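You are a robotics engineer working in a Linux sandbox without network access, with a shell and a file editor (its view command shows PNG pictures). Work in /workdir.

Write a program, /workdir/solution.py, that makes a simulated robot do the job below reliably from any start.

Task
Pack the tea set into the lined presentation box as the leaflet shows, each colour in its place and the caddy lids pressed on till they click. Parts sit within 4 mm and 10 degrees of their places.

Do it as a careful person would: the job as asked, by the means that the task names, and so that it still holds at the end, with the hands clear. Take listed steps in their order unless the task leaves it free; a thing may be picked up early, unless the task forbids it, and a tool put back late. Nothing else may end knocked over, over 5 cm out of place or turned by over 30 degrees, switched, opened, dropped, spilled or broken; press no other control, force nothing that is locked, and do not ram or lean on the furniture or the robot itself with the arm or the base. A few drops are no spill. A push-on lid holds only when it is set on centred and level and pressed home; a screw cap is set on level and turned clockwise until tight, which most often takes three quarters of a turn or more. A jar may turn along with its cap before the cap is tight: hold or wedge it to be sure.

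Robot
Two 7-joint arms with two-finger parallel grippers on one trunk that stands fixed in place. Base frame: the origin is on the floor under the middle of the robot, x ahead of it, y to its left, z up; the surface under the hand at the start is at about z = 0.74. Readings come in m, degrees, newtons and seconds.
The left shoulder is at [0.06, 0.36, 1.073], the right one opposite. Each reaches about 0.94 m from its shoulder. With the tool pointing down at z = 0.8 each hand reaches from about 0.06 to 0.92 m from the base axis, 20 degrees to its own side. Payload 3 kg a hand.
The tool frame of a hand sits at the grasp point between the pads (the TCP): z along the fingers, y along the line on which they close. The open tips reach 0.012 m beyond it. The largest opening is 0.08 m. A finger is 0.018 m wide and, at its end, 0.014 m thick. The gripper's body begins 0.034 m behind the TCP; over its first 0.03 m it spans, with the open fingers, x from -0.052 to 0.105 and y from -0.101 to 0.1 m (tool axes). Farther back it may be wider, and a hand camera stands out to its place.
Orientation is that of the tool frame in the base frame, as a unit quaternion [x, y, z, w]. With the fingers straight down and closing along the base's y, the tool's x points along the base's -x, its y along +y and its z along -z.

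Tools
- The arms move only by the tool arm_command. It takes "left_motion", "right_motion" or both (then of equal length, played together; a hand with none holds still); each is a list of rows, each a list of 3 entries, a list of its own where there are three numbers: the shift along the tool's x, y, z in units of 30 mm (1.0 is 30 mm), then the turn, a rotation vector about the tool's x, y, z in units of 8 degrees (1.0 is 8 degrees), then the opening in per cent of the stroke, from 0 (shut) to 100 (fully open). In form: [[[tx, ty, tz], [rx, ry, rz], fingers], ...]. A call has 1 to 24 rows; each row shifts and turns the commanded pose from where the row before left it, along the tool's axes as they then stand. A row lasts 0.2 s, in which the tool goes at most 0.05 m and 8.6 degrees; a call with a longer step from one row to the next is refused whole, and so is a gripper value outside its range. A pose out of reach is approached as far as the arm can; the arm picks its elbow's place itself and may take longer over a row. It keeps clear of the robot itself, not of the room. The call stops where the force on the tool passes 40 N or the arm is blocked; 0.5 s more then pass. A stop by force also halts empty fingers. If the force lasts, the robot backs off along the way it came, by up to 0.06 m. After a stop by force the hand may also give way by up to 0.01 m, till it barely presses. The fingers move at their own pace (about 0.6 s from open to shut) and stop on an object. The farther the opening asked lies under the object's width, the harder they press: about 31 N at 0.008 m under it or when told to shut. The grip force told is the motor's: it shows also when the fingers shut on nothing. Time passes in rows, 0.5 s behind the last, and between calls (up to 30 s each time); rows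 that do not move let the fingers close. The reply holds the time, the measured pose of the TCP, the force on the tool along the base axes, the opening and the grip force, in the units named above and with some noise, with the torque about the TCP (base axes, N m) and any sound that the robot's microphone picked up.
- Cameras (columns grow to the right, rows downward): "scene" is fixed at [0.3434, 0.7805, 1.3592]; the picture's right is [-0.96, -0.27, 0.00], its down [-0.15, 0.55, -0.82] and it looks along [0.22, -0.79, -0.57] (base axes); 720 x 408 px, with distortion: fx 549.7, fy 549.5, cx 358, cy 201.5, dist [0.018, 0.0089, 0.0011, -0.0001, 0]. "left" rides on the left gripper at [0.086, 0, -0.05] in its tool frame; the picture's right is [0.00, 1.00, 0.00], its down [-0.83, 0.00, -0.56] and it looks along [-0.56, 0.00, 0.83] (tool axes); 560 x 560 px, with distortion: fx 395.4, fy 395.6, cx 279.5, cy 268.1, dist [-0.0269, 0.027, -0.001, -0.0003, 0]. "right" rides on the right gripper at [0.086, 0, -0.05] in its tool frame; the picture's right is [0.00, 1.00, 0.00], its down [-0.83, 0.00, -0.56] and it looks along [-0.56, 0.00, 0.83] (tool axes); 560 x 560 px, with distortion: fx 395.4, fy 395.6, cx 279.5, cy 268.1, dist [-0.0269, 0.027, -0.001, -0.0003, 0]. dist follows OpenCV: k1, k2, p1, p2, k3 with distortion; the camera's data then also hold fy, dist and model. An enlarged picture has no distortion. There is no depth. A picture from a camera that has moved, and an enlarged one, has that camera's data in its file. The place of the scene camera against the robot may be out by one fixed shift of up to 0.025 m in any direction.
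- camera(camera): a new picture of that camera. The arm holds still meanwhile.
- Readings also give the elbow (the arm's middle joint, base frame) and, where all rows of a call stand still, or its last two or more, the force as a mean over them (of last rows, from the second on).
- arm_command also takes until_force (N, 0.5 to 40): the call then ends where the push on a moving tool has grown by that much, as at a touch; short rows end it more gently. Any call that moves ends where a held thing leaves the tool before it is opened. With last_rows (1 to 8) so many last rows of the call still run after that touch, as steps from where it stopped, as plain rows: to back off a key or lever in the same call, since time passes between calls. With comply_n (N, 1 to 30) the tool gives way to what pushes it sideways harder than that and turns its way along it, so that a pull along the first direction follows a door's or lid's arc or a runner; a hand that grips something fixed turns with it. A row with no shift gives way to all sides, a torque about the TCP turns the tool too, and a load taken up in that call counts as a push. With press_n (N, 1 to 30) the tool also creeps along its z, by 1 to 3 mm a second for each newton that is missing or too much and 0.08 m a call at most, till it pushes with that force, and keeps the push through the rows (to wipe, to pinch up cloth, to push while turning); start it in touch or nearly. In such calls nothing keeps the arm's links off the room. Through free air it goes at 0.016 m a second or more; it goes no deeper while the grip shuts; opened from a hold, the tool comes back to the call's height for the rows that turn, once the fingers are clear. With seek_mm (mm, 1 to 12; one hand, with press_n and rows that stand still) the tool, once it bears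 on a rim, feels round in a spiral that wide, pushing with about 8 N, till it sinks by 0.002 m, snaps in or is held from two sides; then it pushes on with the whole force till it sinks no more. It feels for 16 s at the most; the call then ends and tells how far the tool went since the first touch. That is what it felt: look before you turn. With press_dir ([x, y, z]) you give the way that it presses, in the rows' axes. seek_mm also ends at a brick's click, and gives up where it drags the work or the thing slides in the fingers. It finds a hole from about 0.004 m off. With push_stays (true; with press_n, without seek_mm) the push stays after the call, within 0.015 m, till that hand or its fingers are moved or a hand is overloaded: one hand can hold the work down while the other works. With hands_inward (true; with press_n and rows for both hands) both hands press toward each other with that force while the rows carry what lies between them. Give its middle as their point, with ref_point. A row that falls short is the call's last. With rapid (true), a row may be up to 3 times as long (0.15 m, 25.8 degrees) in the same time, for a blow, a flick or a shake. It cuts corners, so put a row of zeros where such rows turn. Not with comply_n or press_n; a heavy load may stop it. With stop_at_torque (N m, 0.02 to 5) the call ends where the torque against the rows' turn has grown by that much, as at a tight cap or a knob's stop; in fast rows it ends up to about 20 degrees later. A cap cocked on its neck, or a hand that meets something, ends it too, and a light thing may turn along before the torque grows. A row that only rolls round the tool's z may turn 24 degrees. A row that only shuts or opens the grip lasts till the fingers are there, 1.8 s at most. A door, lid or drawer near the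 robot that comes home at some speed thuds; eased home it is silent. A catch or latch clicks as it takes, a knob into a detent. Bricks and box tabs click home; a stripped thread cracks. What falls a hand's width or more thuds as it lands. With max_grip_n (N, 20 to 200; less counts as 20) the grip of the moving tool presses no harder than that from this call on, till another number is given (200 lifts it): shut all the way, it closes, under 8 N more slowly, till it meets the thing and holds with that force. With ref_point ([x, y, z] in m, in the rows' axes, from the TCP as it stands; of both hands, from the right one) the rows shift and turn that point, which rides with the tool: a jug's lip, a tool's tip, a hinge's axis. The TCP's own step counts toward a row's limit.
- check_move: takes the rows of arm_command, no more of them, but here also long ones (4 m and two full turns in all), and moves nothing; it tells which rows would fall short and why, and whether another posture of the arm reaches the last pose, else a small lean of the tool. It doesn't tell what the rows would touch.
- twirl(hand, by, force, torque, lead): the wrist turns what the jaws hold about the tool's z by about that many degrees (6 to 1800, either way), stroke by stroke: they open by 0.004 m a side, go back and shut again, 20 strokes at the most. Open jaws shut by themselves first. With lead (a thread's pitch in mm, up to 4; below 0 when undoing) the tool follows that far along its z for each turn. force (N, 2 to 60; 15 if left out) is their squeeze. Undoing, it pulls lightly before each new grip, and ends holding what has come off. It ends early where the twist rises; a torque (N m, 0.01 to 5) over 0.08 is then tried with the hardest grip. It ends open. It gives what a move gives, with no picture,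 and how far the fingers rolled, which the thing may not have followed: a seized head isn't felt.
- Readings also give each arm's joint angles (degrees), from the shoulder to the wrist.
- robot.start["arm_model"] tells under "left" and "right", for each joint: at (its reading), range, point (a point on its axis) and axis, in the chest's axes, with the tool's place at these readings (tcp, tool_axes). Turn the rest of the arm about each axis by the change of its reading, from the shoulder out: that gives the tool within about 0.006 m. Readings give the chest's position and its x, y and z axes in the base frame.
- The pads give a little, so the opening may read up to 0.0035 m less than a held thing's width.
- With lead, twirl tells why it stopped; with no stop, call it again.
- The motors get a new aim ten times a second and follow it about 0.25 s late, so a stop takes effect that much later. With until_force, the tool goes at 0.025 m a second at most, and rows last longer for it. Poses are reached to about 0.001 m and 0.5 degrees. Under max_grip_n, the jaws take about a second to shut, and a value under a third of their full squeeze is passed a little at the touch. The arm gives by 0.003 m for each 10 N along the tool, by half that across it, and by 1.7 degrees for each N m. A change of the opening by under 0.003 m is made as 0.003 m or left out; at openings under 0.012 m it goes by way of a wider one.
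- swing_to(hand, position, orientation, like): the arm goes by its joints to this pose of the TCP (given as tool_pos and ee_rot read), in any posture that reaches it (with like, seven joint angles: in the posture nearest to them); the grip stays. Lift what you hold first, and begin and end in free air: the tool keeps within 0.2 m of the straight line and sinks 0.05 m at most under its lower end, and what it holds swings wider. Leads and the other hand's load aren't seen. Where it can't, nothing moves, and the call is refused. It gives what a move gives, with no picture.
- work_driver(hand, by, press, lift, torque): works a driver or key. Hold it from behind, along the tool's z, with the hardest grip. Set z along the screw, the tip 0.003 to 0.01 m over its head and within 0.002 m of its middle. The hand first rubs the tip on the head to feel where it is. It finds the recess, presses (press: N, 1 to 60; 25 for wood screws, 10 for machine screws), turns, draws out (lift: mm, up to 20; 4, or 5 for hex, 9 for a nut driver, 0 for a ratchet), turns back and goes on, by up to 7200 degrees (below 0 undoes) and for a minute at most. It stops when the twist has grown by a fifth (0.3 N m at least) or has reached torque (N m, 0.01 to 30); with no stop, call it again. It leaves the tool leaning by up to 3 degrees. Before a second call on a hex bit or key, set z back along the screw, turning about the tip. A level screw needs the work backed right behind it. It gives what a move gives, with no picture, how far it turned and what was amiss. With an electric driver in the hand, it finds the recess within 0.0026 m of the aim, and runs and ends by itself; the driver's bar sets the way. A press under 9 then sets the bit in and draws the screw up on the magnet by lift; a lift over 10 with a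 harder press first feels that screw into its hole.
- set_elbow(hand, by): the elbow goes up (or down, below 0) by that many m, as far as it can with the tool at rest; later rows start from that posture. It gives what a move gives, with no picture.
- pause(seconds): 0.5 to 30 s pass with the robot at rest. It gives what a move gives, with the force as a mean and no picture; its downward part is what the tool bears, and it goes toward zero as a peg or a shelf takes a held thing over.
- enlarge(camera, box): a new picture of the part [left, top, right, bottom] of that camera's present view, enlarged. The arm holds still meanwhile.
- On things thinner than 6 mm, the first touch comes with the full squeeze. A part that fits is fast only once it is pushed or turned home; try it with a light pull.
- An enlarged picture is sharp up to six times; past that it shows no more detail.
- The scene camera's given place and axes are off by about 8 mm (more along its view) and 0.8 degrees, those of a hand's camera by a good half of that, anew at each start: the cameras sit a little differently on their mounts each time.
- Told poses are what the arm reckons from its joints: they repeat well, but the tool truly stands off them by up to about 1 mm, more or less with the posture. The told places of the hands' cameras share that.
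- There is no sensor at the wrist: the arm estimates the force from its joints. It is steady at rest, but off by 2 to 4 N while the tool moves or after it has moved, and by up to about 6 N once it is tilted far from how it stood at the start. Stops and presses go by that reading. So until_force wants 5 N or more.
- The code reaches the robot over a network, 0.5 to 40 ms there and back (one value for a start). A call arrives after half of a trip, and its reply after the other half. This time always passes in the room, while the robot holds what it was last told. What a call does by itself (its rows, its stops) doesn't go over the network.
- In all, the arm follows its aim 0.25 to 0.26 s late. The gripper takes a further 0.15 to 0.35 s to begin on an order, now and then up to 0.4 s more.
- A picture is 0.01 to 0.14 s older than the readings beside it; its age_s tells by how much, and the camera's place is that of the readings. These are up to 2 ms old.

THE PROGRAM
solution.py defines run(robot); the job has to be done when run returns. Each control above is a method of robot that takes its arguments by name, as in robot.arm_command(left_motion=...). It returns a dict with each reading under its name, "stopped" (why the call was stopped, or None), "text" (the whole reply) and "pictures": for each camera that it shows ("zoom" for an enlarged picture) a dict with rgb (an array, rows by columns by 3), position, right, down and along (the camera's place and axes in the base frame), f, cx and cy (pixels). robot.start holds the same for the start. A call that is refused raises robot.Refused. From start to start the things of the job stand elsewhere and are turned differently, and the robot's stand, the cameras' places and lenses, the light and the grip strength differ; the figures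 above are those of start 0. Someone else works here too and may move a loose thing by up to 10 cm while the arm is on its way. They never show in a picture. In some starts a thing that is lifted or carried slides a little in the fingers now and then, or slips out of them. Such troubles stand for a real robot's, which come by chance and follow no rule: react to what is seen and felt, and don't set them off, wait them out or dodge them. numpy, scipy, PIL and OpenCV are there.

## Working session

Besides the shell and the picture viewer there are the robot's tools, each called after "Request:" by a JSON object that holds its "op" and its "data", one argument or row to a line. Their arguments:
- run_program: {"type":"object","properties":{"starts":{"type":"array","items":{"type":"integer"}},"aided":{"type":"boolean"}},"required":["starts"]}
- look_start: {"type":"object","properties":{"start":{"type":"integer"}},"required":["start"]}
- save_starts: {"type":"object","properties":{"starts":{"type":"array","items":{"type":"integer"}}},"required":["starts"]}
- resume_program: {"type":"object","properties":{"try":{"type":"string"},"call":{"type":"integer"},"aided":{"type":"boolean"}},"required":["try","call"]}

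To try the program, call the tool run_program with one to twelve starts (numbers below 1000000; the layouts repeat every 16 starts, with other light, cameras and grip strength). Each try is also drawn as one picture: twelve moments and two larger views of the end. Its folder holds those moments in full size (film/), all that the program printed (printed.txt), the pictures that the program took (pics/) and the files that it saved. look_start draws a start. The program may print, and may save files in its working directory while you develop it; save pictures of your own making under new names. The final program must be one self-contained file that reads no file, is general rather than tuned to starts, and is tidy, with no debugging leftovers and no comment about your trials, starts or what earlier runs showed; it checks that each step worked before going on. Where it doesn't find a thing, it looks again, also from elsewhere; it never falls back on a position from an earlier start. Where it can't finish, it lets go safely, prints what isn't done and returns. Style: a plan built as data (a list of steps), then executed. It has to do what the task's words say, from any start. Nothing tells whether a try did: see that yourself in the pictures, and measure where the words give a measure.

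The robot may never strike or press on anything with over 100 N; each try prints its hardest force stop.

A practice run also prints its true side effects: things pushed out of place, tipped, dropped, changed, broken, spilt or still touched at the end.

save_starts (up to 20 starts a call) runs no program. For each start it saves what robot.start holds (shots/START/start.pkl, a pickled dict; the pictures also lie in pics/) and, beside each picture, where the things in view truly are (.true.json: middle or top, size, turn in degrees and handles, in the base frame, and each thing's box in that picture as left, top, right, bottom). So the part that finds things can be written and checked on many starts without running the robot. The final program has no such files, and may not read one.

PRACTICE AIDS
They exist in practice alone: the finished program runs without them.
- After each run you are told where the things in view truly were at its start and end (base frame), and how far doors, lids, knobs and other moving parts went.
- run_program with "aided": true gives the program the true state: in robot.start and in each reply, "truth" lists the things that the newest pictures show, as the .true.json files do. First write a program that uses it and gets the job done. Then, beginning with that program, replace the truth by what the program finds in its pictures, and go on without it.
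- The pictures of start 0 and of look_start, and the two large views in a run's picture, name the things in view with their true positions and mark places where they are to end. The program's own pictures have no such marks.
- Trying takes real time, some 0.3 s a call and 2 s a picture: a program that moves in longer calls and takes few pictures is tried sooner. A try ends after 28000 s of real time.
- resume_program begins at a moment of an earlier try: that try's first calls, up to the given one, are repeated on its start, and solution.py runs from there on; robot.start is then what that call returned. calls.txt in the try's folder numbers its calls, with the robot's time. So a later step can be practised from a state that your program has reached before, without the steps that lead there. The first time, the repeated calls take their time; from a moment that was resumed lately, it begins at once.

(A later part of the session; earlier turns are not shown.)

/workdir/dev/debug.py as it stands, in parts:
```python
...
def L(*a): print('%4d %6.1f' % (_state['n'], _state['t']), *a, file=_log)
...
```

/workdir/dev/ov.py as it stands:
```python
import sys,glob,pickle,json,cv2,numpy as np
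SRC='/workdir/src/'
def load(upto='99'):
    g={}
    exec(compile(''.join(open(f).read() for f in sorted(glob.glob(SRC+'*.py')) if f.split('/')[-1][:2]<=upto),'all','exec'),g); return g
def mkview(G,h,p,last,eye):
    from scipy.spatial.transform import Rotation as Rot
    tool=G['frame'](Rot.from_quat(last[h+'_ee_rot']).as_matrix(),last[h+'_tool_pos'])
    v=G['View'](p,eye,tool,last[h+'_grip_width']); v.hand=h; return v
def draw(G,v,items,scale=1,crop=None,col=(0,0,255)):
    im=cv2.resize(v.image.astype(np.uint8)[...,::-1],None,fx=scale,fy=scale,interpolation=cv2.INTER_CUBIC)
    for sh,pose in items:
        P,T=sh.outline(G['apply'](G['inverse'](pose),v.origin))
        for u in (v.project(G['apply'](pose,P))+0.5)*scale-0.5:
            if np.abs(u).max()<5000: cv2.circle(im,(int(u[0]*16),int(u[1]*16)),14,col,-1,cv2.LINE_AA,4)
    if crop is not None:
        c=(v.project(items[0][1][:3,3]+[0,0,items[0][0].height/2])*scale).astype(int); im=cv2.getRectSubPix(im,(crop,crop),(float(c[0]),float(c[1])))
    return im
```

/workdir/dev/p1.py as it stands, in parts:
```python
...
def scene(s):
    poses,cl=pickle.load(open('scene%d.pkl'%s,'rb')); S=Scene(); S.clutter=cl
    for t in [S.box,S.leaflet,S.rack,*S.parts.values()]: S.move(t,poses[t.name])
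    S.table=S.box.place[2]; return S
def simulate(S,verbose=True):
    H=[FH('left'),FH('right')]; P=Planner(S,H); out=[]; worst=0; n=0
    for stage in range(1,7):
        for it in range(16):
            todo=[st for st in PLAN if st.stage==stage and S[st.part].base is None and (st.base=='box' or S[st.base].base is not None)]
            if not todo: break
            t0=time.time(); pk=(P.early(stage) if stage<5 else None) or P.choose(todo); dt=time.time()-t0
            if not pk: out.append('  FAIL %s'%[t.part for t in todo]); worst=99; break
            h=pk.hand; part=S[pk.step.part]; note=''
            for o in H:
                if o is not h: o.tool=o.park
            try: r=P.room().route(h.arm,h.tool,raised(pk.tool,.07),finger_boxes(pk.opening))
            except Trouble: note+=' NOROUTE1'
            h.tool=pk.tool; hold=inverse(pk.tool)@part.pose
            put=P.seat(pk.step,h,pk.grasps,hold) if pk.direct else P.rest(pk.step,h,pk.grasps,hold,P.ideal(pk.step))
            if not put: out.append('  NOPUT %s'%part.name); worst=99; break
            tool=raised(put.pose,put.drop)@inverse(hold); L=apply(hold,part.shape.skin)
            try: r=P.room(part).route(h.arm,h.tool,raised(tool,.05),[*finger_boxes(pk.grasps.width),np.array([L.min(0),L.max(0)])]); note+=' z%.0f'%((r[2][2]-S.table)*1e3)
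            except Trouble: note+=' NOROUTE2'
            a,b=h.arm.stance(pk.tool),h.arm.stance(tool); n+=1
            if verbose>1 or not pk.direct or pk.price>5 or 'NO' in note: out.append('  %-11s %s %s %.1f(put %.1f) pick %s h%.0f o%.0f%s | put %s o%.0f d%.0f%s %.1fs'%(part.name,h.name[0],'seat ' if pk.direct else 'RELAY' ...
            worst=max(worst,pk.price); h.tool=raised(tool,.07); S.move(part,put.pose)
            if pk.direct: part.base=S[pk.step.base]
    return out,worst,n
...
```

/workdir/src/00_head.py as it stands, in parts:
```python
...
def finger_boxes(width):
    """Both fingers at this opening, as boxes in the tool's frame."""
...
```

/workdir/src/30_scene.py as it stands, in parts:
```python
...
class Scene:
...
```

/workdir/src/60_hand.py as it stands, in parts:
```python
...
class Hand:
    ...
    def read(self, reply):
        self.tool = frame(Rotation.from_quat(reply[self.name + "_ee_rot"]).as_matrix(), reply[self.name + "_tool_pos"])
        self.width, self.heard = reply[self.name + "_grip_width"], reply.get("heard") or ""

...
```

```bash
cd /workdir/dev; python3 - <<'EOF'
s=open('p1.py').read()
s=s.replace("poses,cl=pickle.load(open('scene%d.pkl'%s,'rb')); S=Scene(); S.clutter=cl","poses,cl,tk=pickle.load(open('scene%d.pkl'%s,'rb')); S=Scene(); S.clutter=cl; S.taken=tk")
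s=s.replace("finger_boxes(pk.opening))","finger_boxes(pk.opening),False)").replace("np.array([L.min(0),L.max(0)])])","np.array([L.min(0),L.max(0)])],True)")
open('p1.py','w').write(s)
EOF
export OMP_NUM_THREADS=1 OPENBLAS_NUM_THREADS=1; python3 p1.py 2 5; python3 p1.py 1 1 2 | grep -v coaster
```

```text
layout 5 moves 19 worst 8.7 9s
  teapot      l seat  1.2(put 0.9) pick [58  0  0] h28 o16 | put [694  29  30] o12 d0 z129 1.3s
  pitcher     l seat  8.2(put 0.1) pick [-28   7   0] h41 o18 | put [694 -61 -25] o12 d0 z217 1.1s
  strainer    r seat  3.2(put 0.2) pick [0 0 0] h24 o16 | put [694 -61  20] o12 d0 z105 0.6s
  pot lid     l seat  2.9(put 0.1) pick [-23  14   0] h29 o16 | put [694  29 -20] o12 d0 z117 0.5s
  red caddy   l seat  1.1(put 1.0) pick [-20   0   0] h42 o18 | put [694 132 -60] o6 d0 z122 0.5s
  green caddy r seat  0.9(put 0.8) pick [0 0 0] h42 o18 | put [ 694 -130  -60] o6 d0 z142 0.7s
  red lid     r seat  1.2(put 1.2) pick [-20  -7   0] h20 o18 | put [694 132 210] o12 d0 z86 0.6s
  green lid   r seat  1.3(put 0.3) pick [170  -7   0] h20 o18 | put [ 694 -130  140] o12 d0 z126 0.7s
  green cup   l seat  2.4(put 2.3) pick [0 0 0] h28 o18 | put [556 129 -40] o2 d0 z108 0.2s
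  white cup   l seat  1.6(put 1.2) pick [-40  -7   0] h29 o18 | put [ 618  129 -130] o6 d0 z135 0.1s
  yellow cup  l seat  1.1(put 0.5) pick [60  0  0] h30 o18 | put [618  65  40] o12 d0 z130 0.0s
  blue cup    l seat  3.6(put 1.3) pick [60  7  0] h31 o18 | put [556  65 -30] o6 d0 z137 0.1s
  pink cup    l seat  1.1(put 0.5) pick [-60   0   0] h30 o10 | put [618   1 -40] o12 d0 z130 0.1s
  black cup   l seat  8.7(put 1.2) pick [-40  -7   0] h29 o18 | put [556   1  30] o6 d0 z205 0.6s
  scoop       r seat  2.2(put 1.9) pick [113   0   0] h23 o14 | put [552 -97  90] o6 d5 z83 0.2s
  coaster 2   r seat  5.2(put 0.2) pick [175   0   0] h52 o4 | put [622 -86 180] o12 d0 z152 0.2s
  coaster 1   r seat  5.1(put 1.9) pick [175 -14   0] h54 o10 | put [622 -61   0] o2 d0 z166 0.1s
  coaster 3   r seat  5.7(put 1.5) pick [85  0  0] h50 o16 | put [ 622 -111   90] o2 d0 z150 0.1s
  coaster 4   r seat  1.9(put 1.4) pick [175   0   0] h52 o10 | put [ 622 -136  180] o2 d0 z152 0.0s
layout 1 moves 19 worst 10.7 13s
  teapot      l seat  10.7(put 4.5) pick [-177  -14    0] h30 o16 | put [756  73 -45] o6 d0 z145 1.0s
  scoop       r seat  7.5(put 2.5) pick [94 14  0] h25 o14 | put [ 613 -100   90] o6 d5 z152 0.7s
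layout 2 moves 20 worst 15.2 8s
  strainer    r RELAY 14.1(put 0.9) pick [210 -21   0] h27 o10 | put [450 -45  70] o12 d0 z126 0.3s
  teapot      l seat  15.2(put 2.3) pick [135 -33   0] h31 o16 | put [744  78  50] o2 d0 z160 0.7s
  scoop       r seat  6.0(put 2.4) pick [-102  -21    0] h25 o14 | put [602   0  90] o6 d5 z164 0.6s
```

Request:
{"op": "run_program", "data": {
  "starts": [5,9],
  "aided": true
}}

```text
start 5: the program ran to its end; ended at 1431 s after 806 calls; force stops 0; side effects: none; picture: runs/011_start5/film.png
truly, at the start (base frame, m): lined presentation box middle [0.63, 0.0, 0.759], turned -90.0 degrees; tasting cup middle [0.631, 0.303, 0.754], turned -153.0 degrees; tasting cup middle [0.704, 0.211, 0.754], turned 93.0 degrees; tasting cup middle [0.536, 0.266, 0.754], turned -164.0 degrees; tasting cup middle [0.864, 0.298, 0.754], turned 134.0 degrees; tasting cup middle [0.402, 0.26, 0.754], turned -12.0 degrees; little teapot middle [0.73, 0.307, 0.765], turned -61.0 degrees; little teapot lid middle [0.785, 0.093, 0.754], turned -92.0 degrees; sharing pitcher middle [0.799, 0.034, 0.764], turned 179.0 degrees; tea strainer middle [0.794, -0.141, 0.75], turned 77.0 degrees; sample caddy middle [0.406, -0.151, 0.765], turned 160.0 degrees; sample caddy middle [0.437, -0.074, 0.765], turned -118.0 degrees; cup coaster middle [0.708, -0.235, 0.772], turned -95.0 degrees; cup coaster middle [0.706, -0.26, 0.772], turned -95.0 degrees; cup coaster middle [0.704, -0.284, 0.772], turned -95.0 degrees; cup coaster middle [0.702, -0.309, 0.772], turned -95.0 degrees
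truly, at the end (base frame, m): lined presentation box middle [0.63, 0.0, 0.759], turned -90.0 degrees; tasting cup middle [0.618, 0.128, 0.764], turned -154.0 degrees; tasting cup middle [0.619, 0.065, 0.764], turned -174.0 degrees; tasting cup middle [0.619, 0.0, 0.764], turned 112.0 degrees; tasting cup middle [0.555, 0.127, 0.764], turned 57.0 degrees; tasting cup middle [0.557, 0.064, 0.764], turned 45.0 degrees; tasting cup middle [0.557, 0.0, 0.764], turned 58.0 degrees; little teapot middle [0.695, 0.035, 0.776], turned -91.0 degrees; little teapot lid middle [0.697, 0.028, 0.805], turned -84.0 degrees; sharing pitcher middle [0.696, -0.063, 0.774], turned 177.0 degrees; tea strainer middle [0.698, -0.063, 0.796], turned 57.0 degrees; sample caddy middle [0.694, 0.132, 0.775], turned 123.0 degrees; sample caddy middle [0.695, -0.131, 0.775], turned -60.0 degrees; cup coaster middle [0.623, -0.136, 0.777], turned -90.0 degrees; cup coaster middle [0.622, -0.111, 0.777], turned -90.0 degrees; cup coaster middle [0.622, -0.087, 0.777], turned -90.0 degrees
the coaster 3 did not go in
the coaster 4 did not go in
the strainer does not sit right
the coaster 2 does not sit right
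the coaster 3 does not sit right
the strainer was not found
the strainer was not found
the strainer was not found
the strainer was not found
the strainer was not found
the strainer was not found
the strainer was not found
the coaster 3 does not sit right
the coaster 3 did not go in
the pitcher does not sit right
the pitcher is not where it was
the pitcher is not where it was
the pitcher is not where it was
the pitcher is not where it was
the pitcher is not where it was
the pitcher is not where it was
the pitcher is not where it was
Not packed: pitcher, strainer

start 9: the program ran to its end; ended at 754 s after 406 calls; force stops 0; side effects: none; picture: runs/011_start9/film.png
truly, at the start (base frame, m): lined presentation box middle [0.63, 0.1, 0.759], turned -90.0 degrees; tasting cup middle [0.786, 0.153, 0.754], turned -27.0 degrees; tasting cup middle [0.384, 0.188, 0.754], turned 96.0 degrees; tasting cup middle [0.64, 0.398, 0.754], turned 132.0 degrees; tasting cup middle [0.409, 0.098, 0.754], turned -78.0 degrees; tasting cup middle [0.534, 0.335, 0.754], turned -140.0 degrees; tasting cup middle [0.69, 0.316, 0.754], turned -109.0 degrees; little teapot middle [0.826, 0.4, 0.765], turned 57.0 degrees; little teapot lid middle [0.462, 0.176, 0.754], turned -111.0 degrees; sharing pitcher middle [0.795, 0.251, 0.764], turned 165.0 degrees; tea strainer middle [0.858, -0.186, 0.75], turned -116.0 degrees; sample caddy middle [0.476, 0.02, 0.765], turned -88.0 degrees; sample caddy middle [0.511, -0.153, 0.765], turned -167.0 degrees; cup coaster middle [0.722, -0.146, 0.772], turned -98.0 degrees; cup coaster middle [0.719, -0.171, 0.772], turned -98.0 degrees; cup coaster middle [0.715, -0.196, 0.772], turned -98.0 degrees
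truly, at the end (base frame, m): lined presentation box middle [0.63, 0.1, 0.759], turned -90.0 degrees; tasting cup middle [0.617, 0.227, 0.764], turned -126.0 degrees; tasting cup middle [0.618, 0.163, 0.764], turned 77.0 degrees; tasting cup middle [0.619, 0.101, 0.764], turned 132.0 degrees; tasting cup middle [0.557, 0.228, 0.764], turned -118.0 degrees; tasting cup middle [0.557, 0.163, 0.764], turned -90.0 degrees; tasting cup middle [0.558, 0.1, 0.764], turned -139.0 degrees; little teapot middle [0.695, 0.135, 0.775], turned -90.0 degrees; little teapot lid middle [0.694, 0.128, 0.804], turned -92.0 degrees; sharing pitcher middle [0.696, 0.038, 0.774], turned -171.0 degrees; tea strainer middle [0.696, 0.037, 0.796], turned -116.0 degrees; sample caddy middle [0.694, 0.231, 0.775], turned -37.0 degrees; sample caddy middle [0.694, -0.03, 0.775], turned 134.0 degrees; cup coaster middle [0.623, -0.037, 0.777], turned -90.0 degrees; cup coaster middle [0.623, -0.011, 0.777], turned -90.0 degrees; cup coaster middle [0.622, 0.016, 0.777], turned -90.0 degrees
the coaster 3 did not go in
the coaster 4 did not go in
the coaster 2 does not sit right
there is no way to take the coaster 2
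there is no way to take the coaster 2
Not packed: coaster 2
```

```bash
cd /workdir/runs/011_start9; tail -1 log.txt; tail -1 ../011_start5/log.txt; sed -n 1,110p log.txt | cut -c1-190
```

```text
 406  753.9 END real 641 cpu 44
 806 1431.0 END real 1262 cpu 82
   1    2.3     r move n9  z 340.2 err [-0.6, 0.5, 0.2] 0.0deg w 80.0 F [-0.2, -0.4, 0.7] q [-5.0, -40.0, -13.0, 153.0, -9.0, 66.0, -11.0]
   2    4.0     l move n6  z 333.3 err [-0.0, 0.1, 0.5] 0.4deg w 80.0 F [1.5, -0.4, 1.8] q 
   4    6.0     l move n7  z 337.5 err [-0.6, 0.4, -0.8] 0.5deg w 80.0 F [0.7, 0.1, -1.9] q 
   6    7.8     l move n6  z 341.9 err [0.1, 0.4, -0.3] 0.2deg w 80.0 F [0.0, 1.0, 1.3] q 
   8   10.1     l move n9  z 310.7 err [-0.0, -0.2, -0.2] 0.2deg w 80.0 F [-0.5, 0.0, 0.7] q [24.0, 9.0, 18.0, 108.0, -12.0, 80.0, -24.0]
  10   14.4     l move n19  z 311.2 err [0.1, 0.7, -0.4] 0.2deg w 80.0 F [1.9, -2.7, 0.7] q [7.0, 33.0, 24.0, 87.0, -40.0, 37.0, -134.0]
  12   16.8     l move n9  z 310.9 err [-0.3, -0.2, -0.7] 0.1deg w 80.0 F [0.0, -3.0, 0.5] q [-15.0, 22.0, 21.0, 104.0, -32.0, 27.0, -143.0]
  15   23.2     l move n27  z 340.7 err [0.9, 0.6, 0.7] 0.1deg w 80.0 F [-0.8, -0.2, -0.8] q [-24.0, -38.0, 4.0, 153.0, 3.0, 66.0, -22.0]
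  16   25.3     r move n8  z 332.2 err [0.2, 0.5, -0.6] 0.1deg w 80.0 F [0.0, -0.5, 0.0] q 
  18   27.3     r move n7  z 338.0 err [-0.0, 0.1, -0.3] 0.3deg w 80.0 F [-0.5, 0.2, 0.1] q 
  20   29.0     r move n6  z 341.9 err [0.0, 0.0, -0.3] 0.3deg w 80.0 F [-1.0, -0.3, 0.6] q 
  22   31.4     r move n9  z 311.0 err [-0.0, -0.5, 0.1] 0.1deg w 80.0 F [0.0, 0.2, 0.4] q [21.0, 9.0, 20.0, 108.0, -12.0, 80.0, -24.0]
  24   35.7     r move n19  z 311.4 err [0.0, 0.2, -0.2] 0.3deg w 80.0 F [-1.0, -1.0, 0.1] q [6.0, 33.0, 26.0, 87.0, -42.0, 37.0, -133.0]
  26   38.1     r move n9  z 311.5 err [-1.5, -0.2, -0.1] 0.3deg w 80.0 F [-1.1, 0.2, -0.7] q [-17.0, 22.0, 23.0, 104.0, -33.0, 27.0, -142.0]
  27   38.1 STOCK 13s table 0.74 lost [] box [0.6301, 0.099, 0.74]
  27   38.1 == CHOOSE teapot left direct price 2.5 [0.831, 0.404, 0.768] [96.0, -0.0, 0.0] open 78.8  0.3s
  29   59.1     r move n27  z 341.7 err [-0.2, 1.3, 1.7] 0.3deg w 80.0 F [-0.5, 0.0, -0.3] q [-26.0, -39.0, 7.0, 153.0, 5.0, 66.0, -23.0]
  30   62.9     l move n16  z 99.1 err [0.2, -1.3, 0.6] 0.4deg w 80.0 F [1.7, -0.1, -0.3] q [-8.0, 58.0, 7.0, 62.0, -6.0, 60.0, 95.0]
  31   62.9       fit TEAPOT pic [31] score 0.58 seen 1.00 d[1.2, 1.3, 0.0] r[0.0, 0.0, -1.2]
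  31   62.9   final teapot left direct price 1.5 [0.83, 0.405, 0.768] [95.0, -0.0, 0.0] open 78.8  0.1s
  32   65.5     l feel n10  z 54.9 err [0.8, 0.8, 0.4] 0.4deg w 80.0 F [-1.0, 0.0, -0.7] q 
  33   68.0     l feel n10  z 28.8 err [-0.5, 0.0, 0.3] 0.3deg w 80.0 F [0.6, -0.7, 1.0] q 
  34   69.8     l move n1  z 28.7 err [-0.1, 0.0, -0.1] 0.0deg w 61.4 F [1.0, -0.9, 1.0] q 
  35   71.3     l move n5  z 59.2 err [0.1, -0.2, 0.5] 0.0deg w 61.4 F [0.3, -1.6, -1.6] q 
  35   71.3   seat price 2.3 open 65.2 drop 0.0
  37   78.4     l move n30  z 79.2 err [-0.1, 0.2, -1.3] 0.2deg w 61.4 F [0.5, -1.4, -0.4] q [-9.0, 48.0, 34.0, 96.0, -34.0, 47.0, -10.0]
  38   78.4       fit TEAPOT pic [38] score 0.60 seen 0.43 held d[-2.2, -0.4, 0.6] r[-0.0, 2.5, 0.8]
  38   78.4       fit TEAPOT pic [38] score 0.63 seen 0.41 held d[-2.2, -0.2, 0.7] r[0.0, 4.2, -0.4]
  38   78.4       fit TEAPOT pic [38] score 0.61 seen 0.41 held d[-2.3, -0.2, 0.9] r[-0.0, 3.6, 0.4]
  38   78.4       fit BOX pic [38] score 0.96 seen 0.09 d[-0.5, 1.2, 0.6] r[0.0, 0.0, -0.1]
  38   78.4   seat price 1.0 open 68.8 drop 0.0
  39   80.3     l feel n6  z 60.6 err [0.0, 0.4, 1.0] 0.7deg w 61.4 F [0.0, -0.3, -0.9] q 
  40   83.4     l feel n13  z 39.2 err [0.3, 0.4, 2.1] 0.4deg w 61.4 F [1.1, 0.7, 4.6] q 
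  41   84.9     l move n1  z 39.3 err [0.0, 0.0, 0.1] 0.1deg w 68.5 F [-0.1, -0.1, 0.9] q 
  42   87.0     l move n8  z 106.4 err [-1.1, -0.6, -2.9] 0.3deg w 68.5 F [-0.2, -0.1, 0.0] q 
  43   88.1     l move n3  z 109.3 err [0.6, 0.1, 0.0] 0.3deg w 68.5 F [-1.2, 1.2, 0.7] q 
  44   88.1       fit TEAPOT pic [44] score 0.68 seen 1.00 d[-0.9, -0.1, 1.7] r[0.0, 0.0, -0.9]
  45   89.3     l move n3  z 120.2 err [0.0, 0.3, 0.2] 0.0deg w 68.5 F [-0.7, -0.1, 1.0] q 
  45   89.3 == CHOOSE pitcher left direct price 7.1 [0.796, 0.249, 0.791] [-35.0, -0.0, 0.0] open 67.5  0.3s
  46   91.3     l move n6  z 122.0 err [-0.8, 0.2, 1.0] 0.3deg w 68.5 F [1.4, 0.0, -0.2] q 
  47   91.3       fit PITCHER pic [47] score 0.69 seen 1.00 d[-1.0, -2.2, 0.0] r[0.0, 0.0, 0.0]
  47   91.3   final pitcher left direct price 6.5 [0.797, 0.251, 0.791] [-34.0, -0.0, 0.0] open 67.5  0.2s
  48   94.0     l feel n10  z 76.7 err [0.5, -0.2, -0.3] 0.5deg w 68.5 F [0.0, 0.8, -0.6] q 
  49   96.5     l feel n10  z 51.2 err [0.3, -0.2, 0.2] 0.3deg w 68.5 F [-1.0, 1.1, 0.3] q 
  50   98.1     l move n1  z 51.4 err [0.0, 0.0, 0.2] 0.1deg w 48.2 F [-0.8, 0.8, 0.0] q 
  51   99.6     l move n5  z 81.2 err [-0.7, 0.2, -0.2] 0.0deg w 48.2 F [0.4, 0.8, -0.6] q 
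  51   99.6   seat price 0.7 open 61.5 drop 0.0
  52  103.3     l move n15  z 104.4 err [0.5, 0.5, 0.8] 0.3deg w 48.2 F [1.6, 0.1, -0.2] q [5.0, 49.0, 28.0, 85.0, -26.0, 53.0, 31.0]
  53  103.3       fit PITCHER pic [53] score 0.71 seen 0.72 held d[2.7, 0.5, -1.6] r[-0.0, 0.2, -0.0]
  53  103.3       fit PITCHER pic [53] score 0.71 seen 0.72 held d[2.7, 0.5, -1.6] r[-0.0, 0.2, -0.0]
  53  103.3       fit PITCHER pic [53] score 0.71 seen 0.72 held d[2.7, 0.5, -1.6] r[-0.0, 0.2, 0.0]
  53  103.3       fit BOX pic [53] score 0.99 seen 0.19 d[-0.1, -0.6, 1.4] r[0.0, 0.0, 0.4]
  53  103.3   seat price 0.0 open 61.5 drop 0.0
  54  105.2     l feel n6  z 80.7 err [-0.0, -0.5, -0.1] 0.4deg w 48.2 F [1.4, 1.2, 1.6] q 
  55  108.1     l feel n12  z 61.2 err [0.5, 0.5, 2.9] 0.4deg w 48.2 F [0.1, 2.1, 5.5] q 
  56  109.6     l move n1  z 61.3 err [0.0, 0.1, 0.1] 0.0deg w 61.1 F [0.9, 1.4, 2.2] q 
  57  111.7     l move n8  z 128.6 err [0.0, -0.1, -2.7] 0.0deg w 61.1 F [-0.5, -1.1, -2.1] q 
  58  111.7       fit PITCHER pic [58] score 0.87 seen 1.00 d[-0.7, 0.2, 1.6] r[0.0, 0.0, 0.0]
  58  111.7 == CHOOSE strainer right direct price 5.2 [0.858, -0.187, 0.766] [40.0, 14.0, 0.0] open 74.0  0.2s
  59  116.4     l move n15  z 341.5 err [0.5, -1.4, 1.5] 0.3deg w 61.1 F [-1.0, -0.8, 0.1] q [-30.0, -39.0, 10.0, 153.0, 7.0, 66.0, -25.0]
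  60  120.8     r move n19  z 93.2 err [-0.6, -0.9, -3.1] 0.4deg w 73.9 F [-0.5, -0.6, 0.1] q [0.0, 63.0, 18.0, 60.0, -12.0, 46.0, -26.0]
  61  121.9     r move n3  z 96.7 err [0.2, 0.2, 0.4] 0.4deg w 73.9 F [-0.3, -1.0, -0.1] q 
  62  121.9       fit STRAINER pic [62] score 0.81 seen 1.00 d[-0.4, 0.5, 0.0] r[0.0, 0.0, 0.0]
  62  121.9   final strainer right direct price 4.1 [0.858, -0.187, 0.766] [40.0, 14.0, 0.0] open 74.0  0.3s
  63  124.6     r feel n10  z 52.1 err [-0.5, 0.0, -0.2] 0.5deg w 73.9 F [-0.3, -1.2, 0.4] q 
  64  127.1     r feel n10  z 26.0 err [-0.2, 0.2, -0.3] 0.4deg w 73.9 F [-0.4, -0.3, 0.5] q 
  65  129.1     r move n1  z 25.8 err [0.0, -0.3, -0.2] 0.0deg w 56.6 F [-0.4, -0.1, 0.5] q 
  66  130.6     r move n5  z 56.3 err [0.3, -0.1, 0.5] 0.0deg w 56.6 F [-1.3, 0.7, -0.7] q 
  66  130.6   seat price 0.7 open 70.0 drop 0.0
  67  133.9     r move n14  z 115.2 err [1.7, 0.7, -0.1] 0.3deg w 56.6 F [-1.4, 0.2, -0.9] q [17.0, 47.0, 18.0, 88.0, -17.0, 34.0, 1.0]
  68  133.9       fit STRAINER pic [68] score 0.66 seen 0.74 held d[-0.1, -0.1, -0.3] r[0.0, 0.9, 0.0]
  68  133.9       fit STRAINER pic [68] score 0.63 seen 0.74 held d[-0.5, -0.9, -0.7] r[0.0, 1.4, 0.0]
  68  133.9       fit STRAINER pic [68] score 0.62 seen 0.73 held d[-0.1, -0.8, -1.0] r[-0.0, 1.6, 0.0]
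  68  133.9       fit PITCHER pic [68] score 0.79 seen 0.66 d[1.1, 1.7, -1.2] r[0.0, 0.0, 0.0]
  68  133.9   seat price 0.0 open 70.0 drop 0.0
  69  135.8     r feel n6  z 92.1 err [-0.5, -0.3, 0.3] 0.3deg w 56.6 F [-1.8, 0.1, 0.3] q 
  70  138.5     r feel n11  z 72.0 err [0.3, 0.0, 0.2] 0.4deg w 56.6 F [-1.4, 1.2, 2.4] q 
  71  139.6     r move n1  z 70.8 err [-0.3, -0.3, -1.2] 0.0deg w 69.8 F [-1.5, 0.8, 1.2] q 
  72  141.7     r move n8  z 141.0 err [0.1, -0.2, 0.2] 0.1deg w 69.8 F [-1.0, 0.0, -0.9] q 
  73  141.7       fit STRAINER pic [73] score 0.89 seen 1.00 d[0.7, -0.1, -2.2] r[0.0, 0.0, 0.0]
  73  141.7 == CHOOSE pot lid left direct price 0.8 [0.462, 0.175, 0.768] [-5.0, -0.0, 0.0] open 25.6  0.0s
  74  145.5     r move n16  z 342.1 err [-0.5, 1.4, 2.1] 0.3deg w 69.8 F [0.6, 0.8, -0.7] q [-17.0, -39.0, -1.0, 153.0, -1.0, 66.0, -18.0]
  75  148.2     l move n11  z 97.5 err [-0.0, 0.4, 0.0] 0.2deg w 25.1 F [-0.5, 0.5, 0.6] q [-16.0, 13.0, 37.0, 148.0, -20.0, 23.0, 34.0]
  76  148.2       fit POT_LID pic [76] score 0.71 seen 1.00 d[-1.0, 0.5, 0.0] r[0.0, 0.0, 0.0]
  76  148.2   final pot lid left direct price 0.1 [0.463, 0.176, 0.768] [-8.0, -0.0, 0.0] open 25.6  0.1s
  77  151.0     l feel n11  z 54.0 err [-0.6, -0.1, 0.5] 0.2deg w 25.1 F [-0.1, -1.2, 1.4] q 
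  78  153.5     l feel n10  z 28.0 err [0.2, -0.2, 0.5] 0.2deg w 25.1 F [0.6, -1.1, 1.0] q 
  79  154.6     l move n1  z 28.2 err [0.0, -0.1, 0.2] 0.0deg w 11.0 F [0.3, -1.0, 1.5] q 
  80  156.1     l move n5  z 57.4 err [-0.1, 0.1, -0.8] 0.2deg w 11.0 F [0.0, -1.0, -0.8] q 
  80  156.1   seat price 0.7 open 21.6 drop 0.0
  81  158.6     l move n10  z 118.7 err [0.1, 0.2, 1.1] 0.3deg w 11.0 F [-0.3, 0.7, -0.6] q [-4.0, 41.0, 27.0, 97.0, -24.0, 48.0, 44.0]
  82  158.6       fit POT_LID pic [82] score 0.81 seen 0.66 held d[1.7, -0.2, 0.0] r[0.0, -1.1, 0.0]
  82  158.6       fit POT_LID pic [82] score 0.81 seen 0.65 held d[2.4, -0.2, -0.2] r[0.0, -2.7, -0.0]
  82  158.6       fit POT_LID pic [82] score 0.81 seen 0.65 held d[2.4, -0.2, -0.2] r[-0.0, -2.7, 0.0]
  82  158.6       fit TEAPOT pic [82] score 0.67 seen 0.86 d[1.1, -0.4, -0.2] r[0.0, 0.0, -0.6]
  82  158.6   seat price 0.0 open 21.6 drop 0.0
  83  160.4     l feel n6  z 94.7 err [-0.1, -0.6, -0.7] 0.3deg w 11.0 F [-0.8, 2.3, 1.6] q 
  84  162.7     l feel n9  z 79.4 err [0.3, -0.2, 1.0] 0.4deg w 11.0 F [0.7, 0.3, 1.8] q 
  85  163.6     l move n1  z 79.5 err [0.1, 0.0, 0.1] 0.0deg w 21.1 F [0.7, 0.3, 1.8] q 
  86  165.8     l move n8  z 149.4 err [-0.9, 0.2, -0.1] 0.0deg w 21.1 F [0.6, 0.4, -1.1] q 
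  87  165.8       fit POT_LID pic [87] score 0.91 seen 1.00 d[0.9, -0.2, 0.1] r[0.0, 0.0, 0.0]
  87  165.8 == CHOOSE red caddy left direct price 1.1 [0.476, 0.018, 0.782] [10.0, -0.0, 0.0] open 64.0  0.0s
  88  169.0     l move n8  z 112.4 err [0.7, -1.1, 0.4] 0.2deg w 63.8 F [-0.7, 1.1, -0.5] q 
  89  169.0       fit CADDY pic [89] score 0.85 seen 1.00 d[0.8, 0.6, 0.0] r[0.0, 0.0, 0.0]
  89  169.0   final red caddy left direct price 0.4 [0.477, 0.019, 0.782] [10.0, -0.0, 0.0] open 64.0  0.1s
  90  171.6     l feel n10  z 67.8 err [-0.5, -0.1, -0.2] 0.2deg w 63.8 F [-1.6, 2.1, 1.3] q 
  91  174.1     l feel n10  z 41.4 err [0.6, 0.4, -0.6] 0.3deg w 63.8 F [1.1, 0.5, 0.3] q 
  92  175.7     l move n1  z 41.4 err [0.0, 0.0, 0.0] 0.2deg w 45.1 F [1.1, 0.3, 0.3] q 
  93  177.2     l move n5  z 71.1 err [0.1, 0.2, -0.3] 0.0deg w 45.1 F [2.3, 1.0, 0.1] q 
  93  177.2   seat price 1.3 open 52.0 drop 0.0
```

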